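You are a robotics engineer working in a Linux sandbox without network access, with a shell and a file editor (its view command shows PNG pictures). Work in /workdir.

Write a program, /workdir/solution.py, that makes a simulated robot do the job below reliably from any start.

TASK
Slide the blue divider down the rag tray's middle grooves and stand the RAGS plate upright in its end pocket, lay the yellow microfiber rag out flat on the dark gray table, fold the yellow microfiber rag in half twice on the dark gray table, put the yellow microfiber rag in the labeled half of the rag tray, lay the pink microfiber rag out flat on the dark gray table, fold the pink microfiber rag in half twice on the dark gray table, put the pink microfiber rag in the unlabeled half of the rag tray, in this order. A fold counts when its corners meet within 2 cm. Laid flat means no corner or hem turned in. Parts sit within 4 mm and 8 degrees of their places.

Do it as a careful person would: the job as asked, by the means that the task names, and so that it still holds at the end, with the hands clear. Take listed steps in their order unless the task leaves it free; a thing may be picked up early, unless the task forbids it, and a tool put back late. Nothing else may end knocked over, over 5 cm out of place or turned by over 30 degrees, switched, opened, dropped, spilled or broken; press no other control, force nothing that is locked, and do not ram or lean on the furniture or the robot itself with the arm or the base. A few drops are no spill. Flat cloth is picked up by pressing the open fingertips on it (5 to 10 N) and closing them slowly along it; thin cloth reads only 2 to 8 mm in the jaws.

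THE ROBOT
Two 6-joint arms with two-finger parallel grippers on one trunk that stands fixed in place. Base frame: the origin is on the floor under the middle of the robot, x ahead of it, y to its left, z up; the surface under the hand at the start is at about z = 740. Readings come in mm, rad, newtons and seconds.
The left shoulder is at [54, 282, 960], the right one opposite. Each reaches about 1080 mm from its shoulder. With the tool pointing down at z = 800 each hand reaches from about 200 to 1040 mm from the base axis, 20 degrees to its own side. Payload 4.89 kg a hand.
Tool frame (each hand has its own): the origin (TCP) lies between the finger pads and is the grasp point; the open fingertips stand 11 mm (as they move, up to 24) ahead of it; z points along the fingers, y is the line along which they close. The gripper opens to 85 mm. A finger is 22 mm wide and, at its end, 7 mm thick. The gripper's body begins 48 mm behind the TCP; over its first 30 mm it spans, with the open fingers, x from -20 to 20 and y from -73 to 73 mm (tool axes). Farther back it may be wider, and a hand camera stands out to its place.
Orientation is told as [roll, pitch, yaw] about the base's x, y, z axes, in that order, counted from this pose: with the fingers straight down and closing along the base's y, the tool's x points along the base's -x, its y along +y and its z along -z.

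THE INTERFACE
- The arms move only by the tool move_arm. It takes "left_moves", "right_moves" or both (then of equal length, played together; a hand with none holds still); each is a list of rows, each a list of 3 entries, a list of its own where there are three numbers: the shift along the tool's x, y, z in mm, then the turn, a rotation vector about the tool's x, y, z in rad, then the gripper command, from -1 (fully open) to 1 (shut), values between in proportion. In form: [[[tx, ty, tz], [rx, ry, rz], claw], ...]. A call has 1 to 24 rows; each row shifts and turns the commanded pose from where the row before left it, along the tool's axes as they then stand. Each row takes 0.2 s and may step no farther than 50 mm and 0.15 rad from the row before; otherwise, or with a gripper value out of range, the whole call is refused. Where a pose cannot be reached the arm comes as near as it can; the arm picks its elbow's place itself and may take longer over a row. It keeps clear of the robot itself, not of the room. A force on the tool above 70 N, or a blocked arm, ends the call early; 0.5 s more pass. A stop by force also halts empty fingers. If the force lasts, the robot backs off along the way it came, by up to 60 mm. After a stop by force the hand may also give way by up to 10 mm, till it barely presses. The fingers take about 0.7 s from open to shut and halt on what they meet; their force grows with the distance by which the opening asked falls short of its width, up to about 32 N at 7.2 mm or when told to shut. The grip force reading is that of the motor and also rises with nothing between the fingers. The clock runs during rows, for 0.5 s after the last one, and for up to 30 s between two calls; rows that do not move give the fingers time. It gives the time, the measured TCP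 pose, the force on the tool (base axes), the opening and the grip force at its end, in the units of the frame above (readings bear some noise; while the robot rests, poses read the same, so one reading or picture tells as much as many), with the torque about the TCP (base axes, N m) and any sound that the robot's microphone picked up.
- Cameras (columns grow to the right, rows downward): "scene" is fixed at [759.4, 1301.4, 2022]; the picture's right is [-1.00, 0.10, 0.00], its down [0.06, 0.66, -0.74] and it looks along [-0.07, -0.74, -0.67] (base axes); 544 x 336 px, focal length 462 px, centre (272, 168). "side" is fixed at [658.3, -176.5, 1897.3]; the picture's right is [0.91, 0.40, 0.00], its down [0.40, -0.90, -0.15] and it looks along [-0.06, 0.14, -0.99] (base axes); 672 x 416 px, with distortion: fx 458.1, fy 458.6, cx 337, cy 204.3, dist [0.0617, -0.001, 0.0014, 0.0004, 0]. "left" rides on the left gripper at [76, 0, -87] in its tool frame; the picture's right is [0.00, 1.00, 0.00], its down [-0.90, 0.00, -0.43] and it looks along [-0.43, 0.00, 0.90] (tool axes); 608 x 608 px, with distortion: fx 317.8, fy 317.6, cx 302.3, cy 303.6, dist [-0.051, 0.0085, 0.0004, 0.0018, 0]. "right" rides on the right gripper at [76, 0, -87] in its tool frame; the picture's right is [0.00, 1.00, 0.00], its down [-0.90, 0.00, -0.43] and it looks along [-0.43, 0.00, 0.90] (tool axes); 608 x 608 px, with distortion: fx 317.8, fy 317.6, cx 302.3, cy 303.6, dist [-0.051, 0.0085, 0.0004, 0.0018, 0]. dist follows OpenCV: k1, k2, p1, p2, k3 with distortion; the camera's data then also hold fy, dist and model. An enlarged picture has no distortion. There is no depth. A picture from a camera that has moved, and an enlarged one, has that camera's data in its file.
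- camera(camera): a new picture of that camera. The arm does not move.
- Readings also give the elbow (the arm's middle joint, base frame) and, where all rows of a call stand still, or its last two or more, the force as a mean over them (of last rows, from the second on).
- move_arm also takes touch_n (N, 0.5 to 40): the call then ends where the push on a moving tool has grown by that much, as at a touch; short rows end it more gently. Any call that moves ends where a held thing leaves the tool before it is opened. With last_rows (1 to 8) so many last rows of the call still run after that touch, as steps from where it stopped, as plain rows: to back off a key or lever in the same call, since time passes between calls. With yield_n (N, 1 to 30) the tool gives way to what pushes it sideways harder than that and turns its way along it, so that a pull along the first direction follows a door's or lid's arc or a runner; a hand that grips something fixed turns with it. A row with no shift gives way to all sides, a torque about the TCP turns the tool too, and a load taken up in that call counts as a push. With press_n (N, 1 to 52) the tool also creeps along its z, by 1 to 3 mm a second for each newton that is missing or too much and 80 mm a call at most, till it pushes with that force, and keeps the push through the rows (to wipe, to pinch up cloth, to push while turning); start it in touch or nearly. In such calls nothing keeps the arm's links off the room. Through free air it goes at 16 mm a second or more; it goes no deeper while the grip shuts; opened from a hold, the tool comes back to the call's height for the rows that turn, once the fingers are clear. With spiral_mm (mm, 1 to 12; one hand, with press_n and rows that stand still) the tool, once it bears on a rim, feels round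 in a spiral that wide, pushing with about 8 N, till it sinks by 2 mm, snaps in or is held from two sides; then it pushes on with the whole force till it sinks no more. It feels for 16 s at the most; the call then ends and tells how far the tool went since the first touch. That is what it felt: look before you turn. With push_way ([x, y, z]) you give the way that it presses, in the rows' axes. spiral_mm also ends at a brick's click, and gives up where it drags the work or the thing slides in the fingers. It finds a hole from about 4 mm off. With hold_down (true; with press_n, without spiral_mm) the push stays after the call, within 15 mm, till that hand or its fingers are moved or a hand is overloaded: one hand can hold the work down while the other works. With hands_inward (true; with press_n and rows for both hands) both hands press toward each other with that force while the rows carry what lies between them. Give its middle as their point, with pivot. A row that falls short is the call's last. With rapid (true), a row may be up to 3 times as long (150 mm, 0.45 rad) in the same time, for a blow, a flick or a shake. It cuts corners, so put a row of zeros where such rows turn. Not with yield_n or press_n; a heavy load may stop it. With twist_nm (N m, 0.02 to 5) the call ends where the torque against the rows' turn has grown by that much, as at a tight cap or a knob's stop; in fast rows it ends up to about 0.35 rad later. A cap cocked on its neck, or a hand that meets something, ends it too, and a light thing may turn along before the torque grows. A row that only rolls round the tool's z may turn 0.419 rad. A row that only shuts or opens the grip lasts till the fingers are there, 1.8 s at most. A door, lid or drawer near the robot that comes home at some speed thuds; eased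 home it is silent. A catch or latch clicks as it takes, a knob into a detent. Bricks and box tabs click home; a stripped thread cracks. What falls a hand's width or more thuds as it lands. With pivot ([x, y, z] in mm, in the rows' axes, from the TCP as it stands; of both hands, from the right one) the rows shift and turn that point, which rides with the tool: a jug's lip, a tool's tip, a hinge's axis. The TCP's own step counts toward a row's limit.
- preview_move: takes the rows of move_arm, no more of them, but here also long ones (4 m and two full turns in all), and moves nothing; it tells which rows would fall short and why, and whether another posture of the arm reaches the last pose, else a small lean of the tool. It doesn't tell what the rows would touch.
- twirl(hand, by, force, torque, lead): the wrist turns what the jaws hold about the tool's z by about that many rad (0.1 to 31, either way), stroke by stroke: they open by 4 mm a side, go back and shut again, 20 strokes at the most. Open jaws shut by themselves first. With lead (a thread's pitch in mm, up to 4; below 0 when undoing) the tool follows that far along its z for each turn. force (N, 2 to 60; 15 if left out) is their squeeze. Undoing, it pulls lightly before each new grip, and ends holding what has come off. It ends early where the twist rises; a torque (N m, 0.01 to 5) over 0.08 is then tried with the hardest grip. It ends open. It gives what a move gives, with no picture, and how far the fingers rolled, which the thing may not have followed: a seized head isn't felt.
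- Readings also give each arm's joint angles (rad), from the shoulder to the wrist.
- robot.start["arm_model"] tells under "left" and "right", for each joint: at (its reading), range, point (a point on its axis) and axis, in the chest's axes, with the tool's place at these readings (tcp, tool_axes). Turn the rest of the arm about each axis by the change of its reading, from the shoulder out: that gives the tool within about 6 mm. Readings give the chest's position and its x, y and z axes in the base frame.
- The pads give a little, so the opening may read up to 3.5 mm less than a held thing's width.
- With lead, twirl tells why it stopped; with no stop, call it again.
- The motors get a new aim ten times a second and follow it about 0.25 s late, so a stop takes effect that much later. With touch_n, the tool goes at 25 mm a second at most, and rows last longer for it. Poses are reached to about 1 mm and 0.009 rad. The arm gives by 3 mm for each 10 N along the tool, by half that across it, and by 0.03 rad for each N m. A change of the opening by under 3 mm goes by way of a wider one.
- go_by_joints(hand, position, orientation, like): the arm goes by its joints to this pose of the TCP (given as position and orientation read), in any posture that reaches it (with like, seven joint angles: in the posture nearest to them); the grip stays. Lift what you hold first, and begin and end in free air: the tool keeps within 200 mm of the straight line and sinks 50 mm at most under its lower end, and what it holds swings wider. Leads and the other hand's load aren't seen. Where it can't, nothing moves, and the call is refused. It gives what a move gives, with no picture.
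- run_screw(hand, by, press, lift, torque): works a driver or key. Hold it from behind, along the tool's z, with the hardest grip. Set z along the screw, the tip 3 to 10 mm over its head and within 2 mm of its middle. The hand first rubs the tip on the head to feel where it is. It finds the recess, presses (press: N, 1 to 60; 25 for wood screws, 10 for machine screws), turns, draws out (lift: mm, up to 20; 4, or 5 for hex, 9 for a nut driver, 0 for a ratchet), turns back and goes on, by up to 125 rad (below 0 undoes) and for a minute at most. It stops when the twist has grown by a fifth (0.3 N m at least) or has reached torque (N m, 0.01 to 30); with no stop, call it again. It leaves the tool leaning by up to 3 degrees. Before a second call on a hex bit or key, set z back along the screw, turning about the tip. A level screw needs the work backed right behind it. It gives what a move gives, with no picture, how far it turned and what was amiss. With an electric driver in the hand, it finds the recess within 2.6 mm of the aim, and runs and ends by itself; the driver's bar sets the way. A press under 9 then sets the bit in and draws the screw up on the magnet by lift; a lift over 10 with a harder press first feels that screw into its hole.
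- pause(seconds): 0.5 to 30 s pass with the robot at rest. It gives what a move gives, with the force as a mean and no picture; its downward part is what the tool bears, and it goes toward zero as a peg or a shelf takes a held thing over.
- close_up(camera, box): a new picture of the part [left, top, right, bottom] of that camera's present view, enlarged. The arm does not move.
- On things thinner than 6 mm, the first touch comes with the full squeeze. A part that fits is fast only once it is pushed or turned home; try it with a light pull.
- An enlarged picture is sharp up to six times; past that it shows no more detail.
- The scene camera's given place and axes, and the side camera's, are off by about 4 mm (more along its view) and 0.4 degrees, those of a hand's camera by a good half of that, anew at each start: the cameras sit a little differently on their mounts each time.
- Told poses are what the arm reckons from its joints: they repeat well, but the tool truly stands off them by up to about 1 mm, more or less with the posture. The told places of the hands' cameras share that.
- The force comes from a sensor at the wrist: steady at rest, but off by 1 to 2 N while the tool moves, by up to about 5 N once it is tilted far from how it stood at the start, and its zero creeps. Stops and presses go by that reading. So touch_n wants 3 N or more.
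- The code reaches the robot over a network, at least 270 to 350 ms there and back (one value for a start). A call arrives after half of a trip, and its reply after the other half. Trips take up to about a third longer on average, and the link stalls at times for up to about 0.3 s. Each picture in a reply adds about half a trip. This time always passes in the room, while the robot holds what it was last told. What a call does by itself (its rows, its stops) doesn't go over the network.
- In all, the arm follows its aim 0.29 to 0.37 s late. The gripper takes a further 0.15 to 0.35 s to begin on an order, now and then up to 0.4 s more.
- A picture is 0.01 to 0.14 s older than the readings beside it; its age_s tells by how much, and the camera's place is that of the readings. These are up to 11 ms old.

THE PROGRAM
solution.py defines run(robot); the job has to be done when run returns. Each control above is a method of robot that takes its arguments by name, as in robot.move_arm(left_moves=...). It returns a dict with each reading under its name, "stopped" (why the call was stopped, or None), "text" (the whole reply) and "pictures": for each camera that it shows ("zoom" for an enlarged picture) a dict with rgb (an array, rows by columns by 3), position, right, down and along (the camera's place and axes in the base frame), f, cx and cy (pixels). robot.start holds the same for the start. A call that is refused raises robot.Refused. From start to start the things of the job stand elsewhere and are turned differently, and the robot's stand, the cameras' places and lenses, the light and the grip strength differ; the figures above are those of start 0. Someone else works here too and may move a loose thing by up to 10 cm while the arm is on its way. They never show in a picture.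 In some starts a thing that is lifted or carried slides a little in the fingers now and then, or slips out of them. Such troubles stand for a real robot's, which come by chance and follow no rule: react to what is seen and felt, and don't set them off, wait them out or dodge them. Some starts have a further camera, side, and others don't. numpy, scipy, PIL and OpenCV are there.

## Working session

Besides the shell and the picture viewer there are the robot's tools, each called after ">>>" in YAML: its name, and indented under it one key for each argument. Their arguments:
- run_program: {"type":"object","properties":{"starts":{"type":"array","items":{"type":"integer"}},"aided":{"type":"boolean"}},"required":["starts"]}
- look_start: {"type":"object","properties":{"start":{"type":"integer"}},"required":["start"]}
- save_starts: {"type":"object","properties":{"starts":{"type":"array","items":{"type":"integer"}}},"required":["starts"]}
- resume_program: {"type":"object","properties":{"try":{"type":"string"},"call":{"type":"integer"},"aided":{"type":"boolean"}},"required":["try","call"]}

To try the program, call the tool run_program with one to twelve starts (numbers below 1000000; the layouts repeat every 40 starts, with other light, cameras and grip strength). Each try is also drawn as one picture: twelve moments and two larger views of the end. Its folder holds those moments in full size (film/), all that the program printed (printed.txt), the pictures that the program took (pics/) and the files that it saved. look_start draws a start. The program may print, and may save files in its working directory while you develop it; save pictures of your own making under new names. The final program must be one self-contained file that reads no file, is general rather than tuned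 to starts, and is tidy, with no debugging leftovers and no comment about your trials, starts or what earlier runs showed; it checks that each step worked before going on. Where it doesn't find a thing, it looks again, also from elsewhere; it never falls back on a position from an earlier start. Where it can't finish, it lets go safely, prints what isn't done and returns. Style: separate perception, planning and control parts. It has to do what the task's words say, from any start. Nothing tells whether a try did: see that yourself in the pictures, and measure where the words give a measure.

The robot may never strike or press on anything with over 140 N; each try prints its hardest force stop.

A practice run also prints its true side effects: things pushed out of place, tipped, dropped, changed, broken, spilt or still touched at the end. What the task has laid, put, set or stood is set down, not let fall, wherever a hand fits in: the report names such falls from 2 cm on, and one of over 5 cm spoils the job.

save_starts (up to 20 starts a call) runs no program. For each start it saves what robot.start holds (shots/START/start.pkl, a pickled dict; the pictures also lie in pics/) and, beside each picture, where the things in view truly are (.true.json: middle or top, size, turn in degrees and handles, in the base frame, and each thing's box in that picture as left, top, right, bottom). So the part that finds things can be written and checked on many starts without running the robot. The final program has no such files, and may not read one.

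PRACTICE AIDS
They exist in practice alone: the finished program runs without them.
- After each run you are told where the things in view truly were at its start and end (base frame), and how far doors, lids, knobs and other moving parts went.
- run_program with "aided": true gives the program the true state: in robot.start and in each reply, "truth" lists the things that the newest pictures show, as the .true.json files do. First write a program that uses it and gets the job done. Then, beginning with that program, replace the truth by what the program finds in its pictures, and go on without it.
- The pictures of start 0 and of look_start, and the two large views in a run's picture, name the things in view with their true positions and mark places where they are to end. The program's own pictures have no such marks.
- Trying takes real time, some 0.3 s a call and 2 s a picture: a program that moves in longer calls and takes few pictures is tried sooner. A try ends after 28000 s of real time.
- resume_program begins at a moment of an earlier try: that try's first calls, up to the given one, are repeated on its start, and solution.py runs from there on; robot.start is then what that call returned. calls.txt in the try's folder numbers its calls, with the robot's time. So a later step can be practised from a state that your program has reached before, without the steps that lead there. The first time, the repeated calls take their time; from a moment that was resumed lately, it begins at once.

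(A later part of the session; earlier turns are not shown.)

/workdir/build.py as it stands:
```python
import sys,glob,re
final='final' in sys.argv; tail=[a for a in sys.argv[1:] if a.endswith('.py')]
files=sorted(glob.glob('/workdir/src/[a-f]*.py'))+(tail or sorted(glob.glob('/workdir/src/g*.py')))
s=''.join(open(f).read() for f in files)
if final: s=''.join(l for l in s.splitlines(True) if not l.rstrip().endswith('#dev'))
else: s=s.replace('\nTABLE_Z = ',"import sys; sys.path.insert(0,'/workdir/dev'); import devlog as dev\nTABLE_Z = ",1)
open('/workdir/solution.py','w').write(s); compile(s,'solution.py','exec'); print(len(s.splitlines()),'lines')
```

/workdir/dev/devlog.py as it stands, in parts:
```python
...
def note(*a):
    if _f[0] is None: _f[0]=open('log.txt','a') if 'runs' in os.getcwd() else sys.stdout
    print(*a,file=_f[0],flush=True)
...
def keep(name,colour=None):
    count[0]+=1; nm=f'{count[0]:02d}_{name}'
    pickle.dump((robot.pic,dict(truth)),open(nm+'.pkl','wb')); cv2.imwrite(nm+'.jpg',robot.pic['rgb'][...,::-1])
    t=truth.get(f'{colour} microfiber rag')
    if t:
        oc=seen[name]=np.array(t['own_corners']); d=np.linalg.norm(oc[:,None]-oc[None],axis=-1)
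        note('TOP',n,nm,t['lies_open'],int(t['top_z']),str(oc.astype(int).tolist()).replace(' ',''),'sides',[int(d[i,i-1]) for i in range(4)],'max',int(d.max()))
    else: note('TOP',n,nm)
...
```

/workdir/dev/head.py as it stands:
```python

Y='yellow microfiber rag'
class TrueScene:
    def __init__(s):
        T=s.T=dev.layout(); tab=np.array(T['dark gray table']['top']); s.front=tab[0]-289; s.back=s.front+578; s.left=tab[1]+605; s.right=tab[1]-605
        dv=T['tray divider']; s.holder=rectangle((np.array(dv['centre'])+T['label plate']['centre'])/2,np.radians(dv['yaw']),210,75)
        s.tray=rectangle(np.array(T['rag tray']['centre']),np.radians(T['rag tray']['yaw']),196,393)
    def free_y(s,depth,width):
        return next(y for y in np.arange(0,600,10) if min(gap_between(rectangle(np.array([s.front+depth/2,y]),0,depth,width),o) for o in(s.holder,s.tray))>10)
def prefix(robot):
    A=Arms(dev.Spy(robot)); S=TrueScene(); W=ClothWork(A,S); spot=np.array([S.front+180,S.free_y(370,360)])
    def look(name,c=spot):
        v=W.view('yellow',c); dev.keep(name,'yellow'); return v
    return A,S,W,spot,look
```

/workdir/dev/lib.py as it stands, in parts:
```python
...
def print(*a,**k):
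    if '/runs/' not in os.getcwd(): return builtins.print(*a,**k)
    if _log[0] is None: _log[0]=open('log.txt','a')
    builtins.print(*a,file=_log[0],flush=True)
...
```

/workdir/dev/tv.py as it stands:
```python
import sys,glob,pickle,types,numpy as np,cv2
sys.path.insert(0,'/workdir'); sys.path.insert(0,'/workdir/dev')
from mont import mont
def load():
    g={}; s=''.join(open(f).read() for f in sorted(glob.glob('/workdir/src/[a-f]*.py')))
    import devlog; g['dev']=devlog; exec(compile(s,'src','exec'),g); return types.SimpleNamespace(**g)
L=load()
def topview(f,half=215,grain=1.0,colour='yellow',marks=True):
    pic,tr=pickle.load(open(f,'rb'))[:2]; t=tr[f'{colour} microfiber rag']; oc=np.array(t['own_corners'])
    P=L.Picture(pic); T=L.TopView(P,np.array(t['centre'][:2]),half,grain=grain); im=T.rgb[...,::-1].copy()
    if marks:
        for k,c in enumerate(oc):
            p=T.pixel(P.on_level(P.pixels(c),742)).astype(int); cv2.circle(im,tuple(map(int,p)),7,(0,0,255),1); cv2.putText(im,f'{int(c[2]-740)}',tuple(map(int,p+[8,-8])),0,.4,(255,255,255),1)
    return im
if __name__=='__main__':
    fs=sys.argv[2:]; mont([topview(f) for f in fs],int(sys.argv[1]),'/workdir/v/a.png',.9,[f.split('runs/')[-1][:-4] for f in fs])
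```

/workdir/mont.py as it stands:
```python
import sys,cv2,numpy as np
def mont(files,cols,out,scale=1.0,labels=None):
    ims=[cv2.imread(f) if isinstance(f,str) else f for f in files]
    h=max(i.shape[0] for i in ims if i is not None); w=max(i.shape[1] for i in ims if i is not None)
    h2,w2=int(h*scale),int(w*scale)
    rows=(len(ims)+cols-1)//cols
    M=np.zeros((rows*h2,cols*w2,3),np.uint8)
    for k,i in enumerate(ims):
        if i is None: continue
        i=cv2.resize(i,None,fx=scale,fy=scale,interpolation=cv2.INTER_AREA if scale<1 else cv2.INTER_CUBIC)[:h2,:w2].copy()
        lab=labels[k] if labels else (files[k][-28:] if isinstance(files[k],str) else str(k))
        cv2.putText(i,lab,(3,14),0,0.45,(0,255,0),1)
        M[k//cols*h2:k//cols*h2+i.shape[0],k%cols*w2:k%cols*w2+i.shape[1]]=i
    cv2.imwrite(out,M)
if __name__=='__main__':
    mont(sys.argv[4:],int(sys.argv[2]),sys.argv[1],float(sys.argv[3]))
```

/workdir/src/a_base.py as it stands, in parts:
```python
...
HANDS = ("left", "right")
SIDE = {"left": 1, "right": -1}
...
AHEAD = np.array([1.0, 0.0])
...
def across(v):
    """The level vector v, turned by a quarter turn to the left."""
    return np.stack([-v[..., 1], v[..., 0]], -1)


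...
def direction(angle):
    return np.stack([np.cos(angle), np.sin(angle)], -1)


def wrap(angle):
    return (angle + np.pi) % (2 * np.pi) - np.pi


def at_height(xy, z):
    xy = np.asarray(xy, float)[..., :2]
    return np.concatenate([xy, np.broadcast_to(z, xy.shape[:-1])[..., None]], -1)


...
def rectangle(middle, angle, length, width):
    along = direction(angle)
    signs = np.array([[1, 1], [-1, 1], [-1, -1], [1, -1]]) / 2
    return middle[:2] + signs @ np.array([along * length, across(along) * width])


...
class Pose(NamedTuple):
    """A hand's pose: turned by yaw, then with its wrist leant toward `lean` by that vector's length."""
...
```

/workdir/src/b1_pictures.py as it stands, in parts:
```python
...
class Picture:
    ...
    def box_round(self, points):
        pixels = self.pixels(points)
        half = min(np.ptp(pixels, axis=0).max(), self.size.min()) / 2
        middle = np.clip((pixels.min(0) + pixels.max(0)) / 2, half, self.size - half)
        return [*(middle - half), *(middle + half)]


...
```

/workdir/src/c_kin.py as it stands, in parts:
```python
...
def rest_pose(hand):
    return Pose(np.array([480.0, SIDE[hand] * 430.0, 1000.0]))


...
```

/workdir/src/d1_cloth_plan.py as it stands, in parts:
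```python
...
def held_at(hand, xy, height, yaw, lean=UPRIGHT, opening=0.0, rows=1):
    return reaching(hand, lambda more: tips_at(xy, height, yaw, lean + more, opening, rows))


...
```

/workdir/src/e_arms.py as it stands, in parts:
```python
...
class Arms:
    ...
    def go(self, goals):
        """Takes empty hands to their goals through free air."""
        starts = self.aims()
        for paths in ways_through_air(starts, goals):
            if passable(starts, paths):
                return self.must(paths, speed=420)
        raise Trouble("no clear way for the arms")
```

>>> resume_program:
  try: "011_start5"
  call: 51
  aided: true

```text
start 5: the program ran to its end; ended at 231 s after 45 calls; force stops 0; side effects: none; picture: runs/027_start5/film.png
truly, at the start (base frame, mm): rag tray middle [577.0, -434.0, 765.0], turned -10.0 degrees; tray divider middle [821.0, -219.0, 775.0], turned -91.0 degrees; label plate middle [777.0, -218.0, 775.0], turned -91.0 degrees; yellow microfiber rag middle [505.0, 171.0, 756.0], its own corners [[546.0, 241.0, 741.0], [463.0, 176.0, 763.0], [439.0, 50.0, 743.0], [585.0, 208.0, 742.0]], 29% lying open; dark gray table top [700.0, -155.0, 740.0], turned -90.0 degrees; labeled half of the rag tray top [562.0, -524.0, 743.0], turned -10.0 degrees; pink microfiber rag middle [788.0, 116.0, 763.0], its own corners [[846.0, 201.0, 741.0], [790.0, 142.0, 741.0], [868.0, 11.0, 754.0], [722.0, 134.0, 741.0]], 30% lying open; unlabeled half of the rag tray top [594.0, -335.0, 743.0], turned -10.0 degrees; divider holder middle [799.0, -219.0, 754.0], turned -91.0 degrees
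truly, at the end (base frame, mm): rag tray middle [577.0, -434.0, 765.0], turned -10.0 degrees; tray divider middle [821.0, -219.0, 775.0], turned -91.0 degrees; label plate middle [777.0, -218.0, 775.0], turned -91.0 degrees; yellow microfiber rag middle [555.0, -530.0, 751.0], its own corners [[504.0, -470.0, 752.0], [498.0, -455.0, 745.0], [506.0, -444.0, 750.0], [495.0, -480.0, 753.0]], 26% lying open; dark gray table top [700.0, -155.0, 740.0], turned -90.0 degrees; labeled half of the rag tray top [562.0, -524.0, 743.0], turned -10.0 degrees; pink microfiber rag middle [877.0, 333.0, 761.0], its own corners [[919.0, 422.0, 759.0], [920.0, 317.0, 741.0], [928.0, 231.0, 742.0], [825.0, 343.0, 741.0]], 21% lying open; unlabeled half of the rag tray top [594.0, -335.0, 743.0], turned -10.0 degrees
```

```bash
cd /workdir; cut -c1-230 runs/027_start5/log.txt; tail -1 tmp/results.txt; python3 mont.py v/a.png 5 0.6 runs/027_start5/*.jpg
```

```text
flat [291.6 289.6 288.9 288. ]
[123.3 #1] slide:737 n=5 l [596, 94, 819] F[0.1, -0.1, 0.1] w85.1 r [541, -270, 1021] F[-0.4, -0.6, -0.2] w85.1
[124.7 #2] slide:738 n=2 l [599, 93, 758] F[-0.1, 0.0, 0.0] w85.1
[126.7 #3] slide:739 n=5 press_n l [599, 93, 752] F[0.4, 0.8, 7.2] w85.1
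[129.2 #4] slide:741 n=8 press_n l [522, 80, 752] F[1.1, -0.1, 5.0] w85.1
[130.6 #5] slide:742 n=2 l [521, 80, 809] F[0.5, -0.3, -0.6] w85.1
[132.7 #6] view:695 n=5 l [526, 80, 1041] F[0.0, -0.2, -0.4] w85.1 r [472, -271, 1021] F[0.2, -0.4, -0.1] w85.1
TOP 5 01_edge1 0.98 749 [[392,232,727],[388,-60,727],[671,-64,746],[671,218,749]] sides [280, 292, 283, 282] max 407
[[380.4 -64. ]
 [671.2 -64. ]
 [665.6 221.8]
 [389.6 230.1]]
clamps {'left': Clamp(edge=array([411. , 204.5]), inward=array([ 1., -0.]), overhang=np.float64(33.6445049817911), yaw=np.float64(-1.5983901739181399), slant=np.float64(0.6499999999999999)), 'right': Clamp(edge=array([411. , -39.1
[136.7 #8] clamp:746 n=8 l [382, 205, 845] F[-0.2, -1.0, -0.3] w81.1 r [386, -39, 845] F[0.6, 0.2, 2.8] w80.4
[141.5 #9] clamp:747 n=19 l [390, 205, 760] F[-0.1, -1.6, 0.2] w9.1 r [387, -39, 759] F[-5.3, -1.5, 2.2] w2.9
[146.2 #10] fold:763 n=19 l [630, 199, 781] F[-0.2, 0.4, 0.0] w9.7 r [639, -40, 784] F[-0.6, 0.1, 1.4] w2.5
TOP 5 02_hover1 0.49 785 [[626,221,785],[639,-61,776],[669,-68,744],[671,218,749]] sides [57, 282, 44, 286] max 295
[149.6 #12] fold:766 n=9 l [651, 198, 838] F[-0.3, 0.2, 0.1] w39.5 r [658, -40, 839] F[-0.7, -0.1, 0.5] w35.1
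[152.1 #13] view:695 n=7 l [602, 81, 1042] F[-0.2, -1.5, 0.0] w85.1 r [547, -270, 1021] F[-0.1, -1.0, 0.2] w84.7
TOP 5 03_fold1 0.51 763 [[667,225,763],[662,-59,758],[670,-67,741],[672,219,750]] sides [15, 284, 20, 286] max 292
strip [295. 146. 295. 146.]
[154.7 #15] slide:737 n=5 l [598, 78, 818] F[0.1, 0.7, 0.3] w85.1 r [547, -271, 1022] F[-0.5, 0.1, 0.6] w84.7
[156.1 #16] slide:738 n=2 l [598, 80, 759] F[0.5, -0.3, 0.7] w85.1
[158.1 #17] slide:739 n=5 press_n l [599, 80, 753] F[-1.1, 0.0, 4.5] w85.1
[162.2 #18] slide:741 n=16 press_n l [524, 80, 753] F[0.1, -0.4, 4.0] w85.1
[163.6 #19] slide:742 n=2 l [524, 80, 810] F[0.5, -0.3, -0.1] w85.1
[166.1 #20] view:695 n=7 l [530, 79, 1041] F[0.1, -0.3, -0.1] w85.1 r [474, -270, 1020] F[0.7, 0.3, 0.6] w84.7
TOP 5 04_edge2 0.5 763 [[673,18,763],[385,10,754],[384,3,733],[668,14,750]] sides [14, 288, 22, 284] max 290
[[381.5  -0.6]
 [674.8  10.2]
 [667.2 155. ]
 [381.5 144.9]]
clamps {'left': Clamp(edge=array([411. ,  73.2]), inward=array([1., 0.]), overhang=np.float64(34.83535012511794), yaw=np.float64(-1.534634940193555), slant=np.float64(0.7))}
[169.3 #22] clamp:746 n=8 l [380, 73, 845] F[-0.2, -1.0, 0.8] w80.8 r [474, -270, 1021] F[-0.3, -0.4, 1.1] w84.7
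[174.1 #23] clamp:747 n=19 l [389, 72, 760] F[-0.2, -0.6, 1.6] w12.0
[178.7 #24] fold:763 n=18 l [634, 80, 782] F[-0.5, -0.6, 0.3] w11.6
TOP 5 05_hover2 0.23 789 [[668,13,755],[656,29,783],[626,15,783],[663,14,751]] sides [6, 34, 33, 48] max 50
[181.9 #26] fold:766 n=9 l [655, 83, 840] F[-0.3, -0.5, -0.3] w40.9
[184.3 #27] view:695 n=7 l [601, 79, 1041] F[0.0, -0.6, -0.2] w85.1 r [546, -270, 1021] F[-0.4, -0.3, 0.2] w84.7
TOP 5 06_fold2 0.26 761 [[669,11,746],[682,19,741],[681,14,757],[667,9,746]] sides [2, 16, 16, 18] max 18
square [148.9 149.9 144.6 149.2]
[187.1 #29] slide:737 n=5 l [607, 80, 818] F[0.3, -0.1, 0.1] w85.1 r [546, -270, 1021] F[0.0, 0.3, 0.4] w84.7
[188.4 #30] slide:738 n=2 l [606, 80, 758] F[0.1, 0.0, 0.4] w85.1
[190.4 #31] slide:739 n=5 press_n l [606, 80, 754] F[-1.0, 0.2, 5.1] w85.1
[196.1 #32] slide:741 n=24 press_n l [472, 61, 755] F[1.0, 0.0, 5.5] w82.1
[198.1 #33] slide:742 n=2 l [471, 61, 813] F[-0.3, 0.1, 0.0] w84.4
[200.4 #34] view:695 n=7 l [476, 59, 1041] F[-0.4, -0.1, -0.4] w84.4 r [422, -290, 1021] F[0.2, 0.2, 0.4] w84.7
TOP 5 07_edge3 0.27 760 [[482,154,748],[468,158,741],[471,161,756],[486,152,747]] sides [4, 16, 15, 19] max 19
Clamp(edge=array([411. ,  62.6]), inward=array([ 1., -0.]), overhang=np.float64(45.26006061860164), yaw=np.float64(1.5345275551422066), slant=np.float64(0.7))
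[203.4 #36] chain:797 n=7 l [480, 430, 999] F[-0.2, -0.4, 0.2] w84.4 r [422, -290, 1021] F[0.1, 0.2, 0.6] w84.7
[205.9 #37] clamp:746 n=8 l [480, 430, 999] F[-0.2, -0.4, 0.4] w84.4 r [369, 64, 847] F[1.0, 0.3, 3.2] w80.8
[210.7 #38] clamp:747 n=19 r [388, 63, 760] F[-7.2, -2.1, 3.4] w7.6
[214.9 #39] chain:797 n=16 r [540, 56, 1024] F[-0.3, -0.2, 0.3] w4.4
[219.9 #40] chain:797 n=20 r [642, -468, 949] F[0.4, 0.2, 0.8] w4.4
[223.8 #41] chain:797 n=15 r [509, -562, 785] F[0.7, -0.2, 1.6] w4.4
TOP 5 08_laid 0.23 802 [[503,-471,752],[498,-455,745],[505,-446,751],[495,-481,754]] sides [12, 18, 12, 36] max 36
[227.6 #43] chain:797 n=11 r [511, -560, 880] F[-0.2, -0.3, 1.5] w17.7
[230.3 #44] chain:798 n=9 l [480, 430, 999] F[0.0, 0.7, 0.0] w84.4 r [566, -523, 1001] F[-0.1, -0.7, 0.3] w84.7
TOP 5 09_tray 0.26 767 [[504,-470,752],[498,-455,745],[506,-444,750],[495,-480,753]] sides [13, 17, 14, 37] max 37
027_start5 fold1 [[-1,146,10],[-6,-138,5],[2,-146,-12],[4,140,-3]] 292; fold2 [[-6,-2,-2],[7,6,-6],[6,1,10],[-8,-4,-2]] 18; tray [[3,-8,2],[-3,7,-5],[5,18,0],[-6,-18,3]] 37;
```

View /workdir/v/a.png

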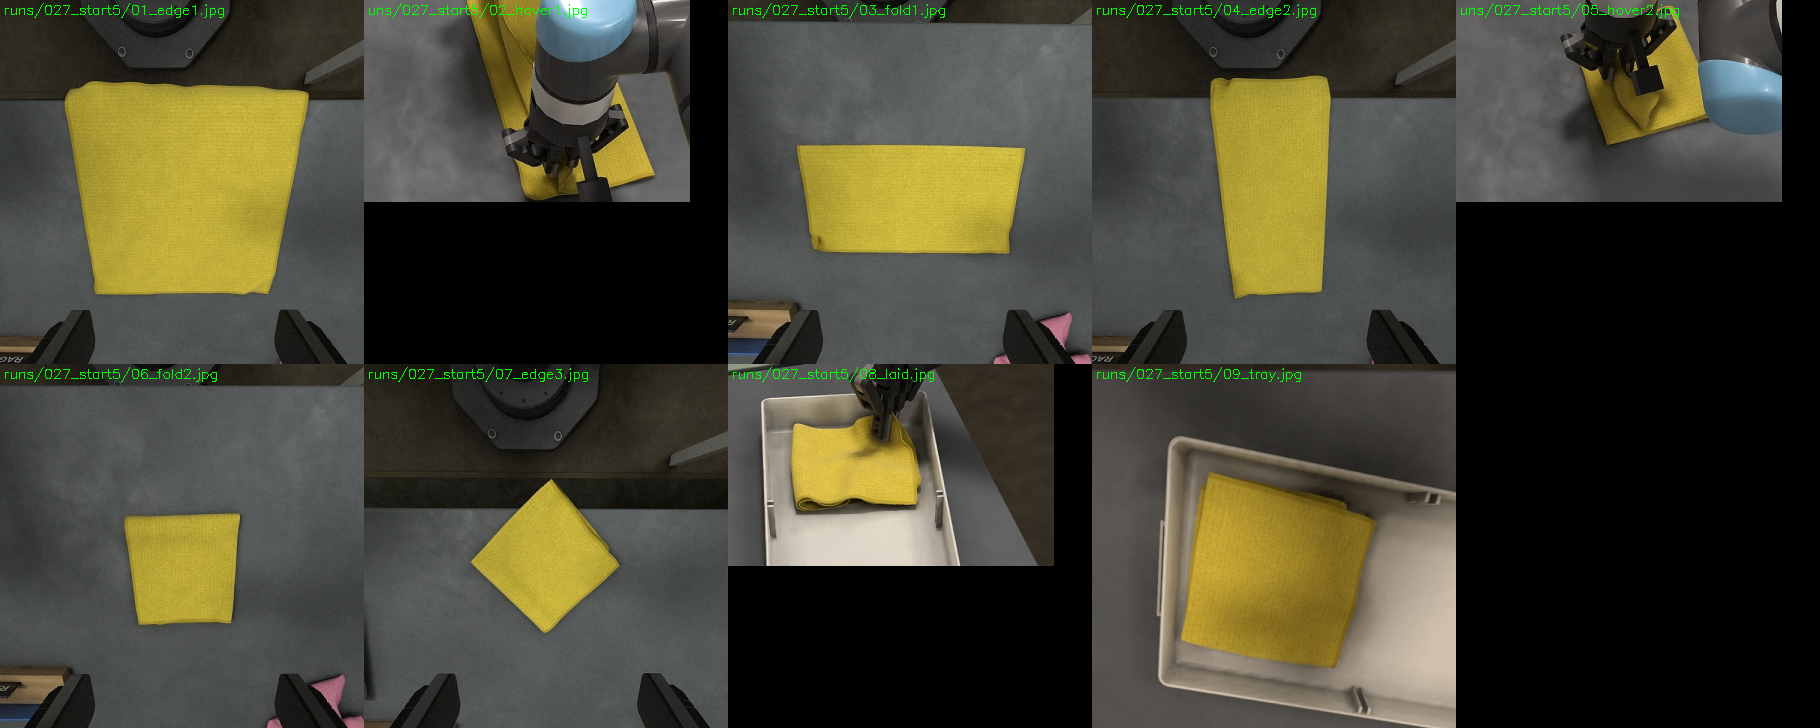

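```bash
cd /workdir; python3 dev/tv.py 6 runs/011_start*/01_a.pkl runs/011_start*/02_p.pkl; python3 -c "
import cv2; i=cv2.imread('v/a.png'); print(i.shape); cv2.imwrite('v/a.png',cv2.resize(i,None,fx=.85,fy=.85,interpolation=cv2.INTER_AREA))"
```

```text
(1548, 2322, 3)
```

View /workdir/v/a.png

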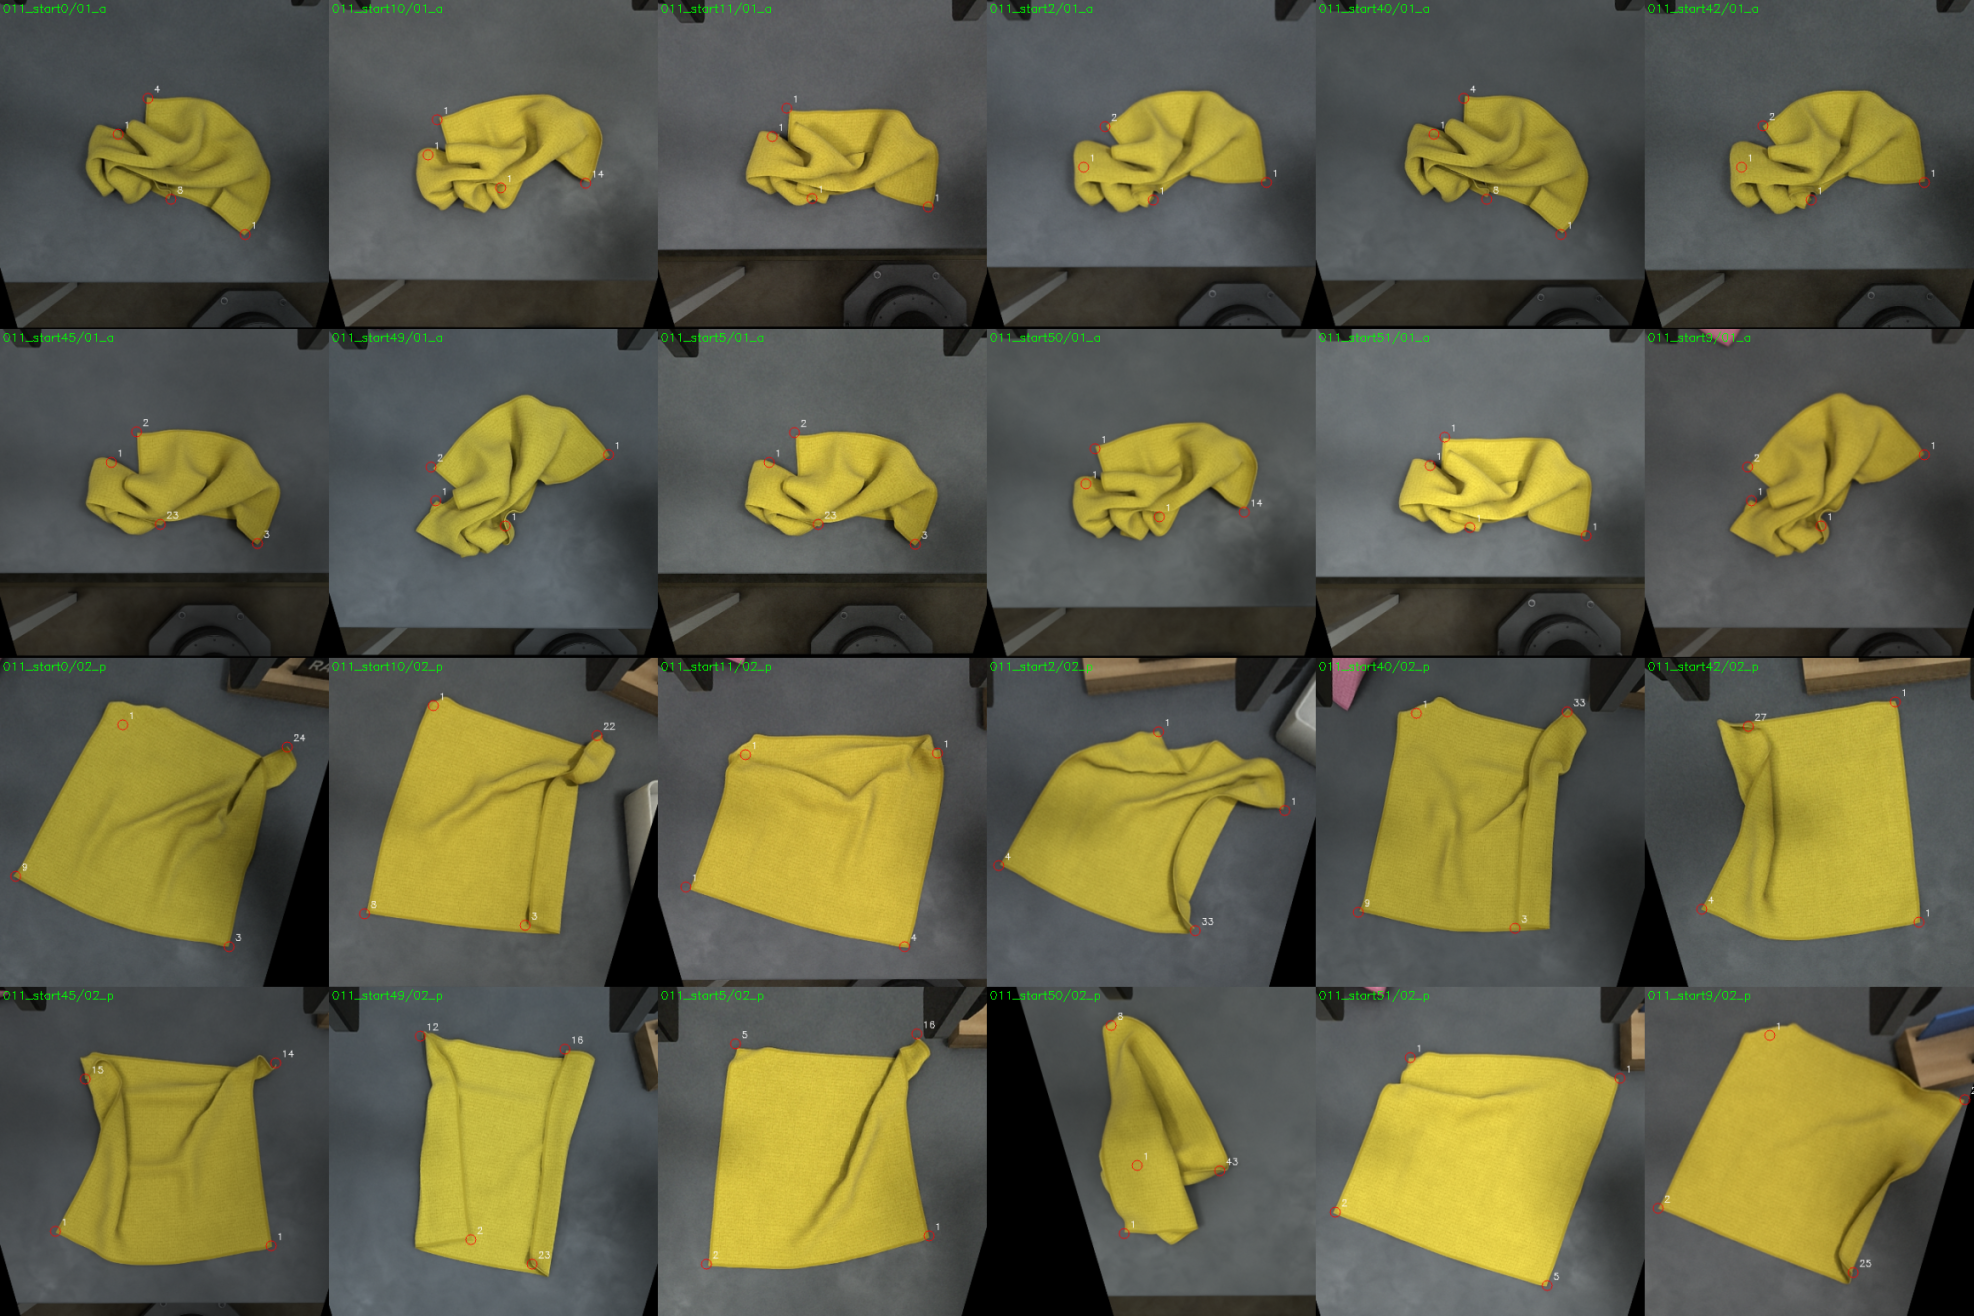

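```bash
cd /workdir; python3 - <<'E'
import pickle
for t in pickle.load(open('shots/5/truth.pkl','rb')): print(t)
E
(cat dev/head.py; cat <<'E'
def run(robot):
    A,S,W,spot,look=prefix(robot); T=S.T
    A.go({h:Pose(np.array([560.,SIDE[h]*300,1180.]),0.,AHEAD*.2) for h in HANDS})
    for h in HANDS: A.look(h); dev.keep('wide_'+h)
    c=np.array(T['rag tray']['centre'][:2],float); ty=np.radians(T['rag tray']['yaw'])
    hc=S.holder.mean(0); hy=np.radians(T['tray divider']['yaw'])
    y=np.array(T[Y]['centre'][:2],float); p=np.array(T['pink microfiber rag']['centre'][:2],float)
    A.go({'left':held_at('left',y+[5,0],290,0.,opening=85),'right':held_at('right',c,300,0.,opening=85)})
    A.look('left',[150,50,455,355]); dev.keep('yellow','yellow'); A.look('right'); dev.keep('tray_high')
    for k in(0,1):
        yaw=wrap(2*ty)/2+k*np.pi
        try:
            A.go({'left':held_at('left',p+[5,0],290,0.,opening=85),'right':held_at('right',c,150,yaw,opening=85)})
        except Trouble as e: dev.note(e); continue
        if k==0: A.look('left',[150,50,455,355]); dev.keep('pink','pink')
        P=A.look('right'); dev.keep(f'tray{k}')
        if k==0 and dev.n<4:
            for s in(1,-1): A.look('right',P.box_round(at_height(rectangle(c+s*direction(ty)*93+across(direction(ty))*5,0,40,40),790))); dev.keep(f'groove{s}')
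    e=c-across(direction(ty))*190
    A.go({'left':rest_pose('left'),'right':held_at('right',e,130,wrap(2*ty)/2,opening=85)}); P=A.look('right'); dev.keep('pocket')
    if dev.n<4: A.look('right',P.box_round(at_height(rectangle(e,0,100,100),775))); dev.keep('pocketz')
    A.go({'right':held_at('right',hc,170,hy+np.pi/2,opening=85)}); P=A.look('right'); dev.keep('holder0')
    A.go({'right':held_at('right',hc,150,hy,opening=85)}); P=A.look('right'); dev.keep('holder1')
E
) > dev/t_d.py; python3 build.py dev/t_d.py
```

```text
{'name': 'rag tray', 'centre': [577.0, -434.0, 765.0], 'size': [196.0, 393.0, 50.0], 'yaw': -10.0, 'tilt': 0, 'foot_top_z': [740.0, 790.0], 'box': [248, 210, 394, 390]}
{'name': 'tray divider', 'centre': [821.0, -219.0, 775.0], 'size': [188.0, 4.0, 58.0], 'yaw': -91.0, 'tilt': 0, 'foot_top_z': [746.0, 804.0], 'box': [430, 206, 458, 280]}
{'name': 'label plate', 'centre': [777.0, -218.0, 775.0], 'size': [70.0, 5.0, 58.0], 'yaw': -91.0, 'tilt': 0, 'foot_top_z': [746.0, 804.0], 'box': [421, 222, 434, 252]}
{'name': 'yellow microfiber rag', 'centre': [505.0, 171.0, 756.0], 'corners': [[554.0, 57.0, 752.0], [546.0, 262.0, 746.0], [481.0, 263.0, 777.0], [439.0, 50.0, 743.0]], 'top_z': 792.0, 'own_corners': [[546.0, 241.0, 741.0], [463.0, 176.0, 763.0], [439.0, 50.0, 743.0], [585.0, 208.0, 742.0]], 'lies_open': 0.29, 'box': [331, 26, 400, 117]}
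{'name': 'dark gray table', 'top': [700.0, -155.0, 740.0], 'size': [1210.0, 578.0], 'yaw': -90.0}
{'name': 'labeled half of the rag tray', 'top': [562.0, -524.0, 743.0], 'size': [186.0, 180.0], 'yaw': -10.0}
{'name': 'pink microfiber rag', 'centre': [788.0, 116.0, 763.0], 'corners': [[689.0, 43.0, 744.0], [868.0, 11.0, 754.0], [846.0, 209.0, 752.0], [695.0, 146.0, 741.0]], 'top_z': 811.0, 'own_corners': [[846.0, 201.0, 741.0], [790.0, 142.0, 741.0], [868.0, 11.0, 754.0], [722.0, 134.0, 741.0]], 'lies_open': 0.3, 'box': [418, 83, 497, 166]}
{'name': 'unlabeled half of the rag tray', 'top': [594.0, -335.0, 743.0], 'size': [186.0, 180.0], 'yaw': -10.0}
{'name': 'divider holder', 'centre': [799.0, -219.0, 754.0], 'size': [210.0, 75.0, 28.0], 'yaw': -91.0, 'tilt': 0, 'foot_top_z': [740.0, 768.0], 'box': [405, 196, 462, 286]}
803 lines
```

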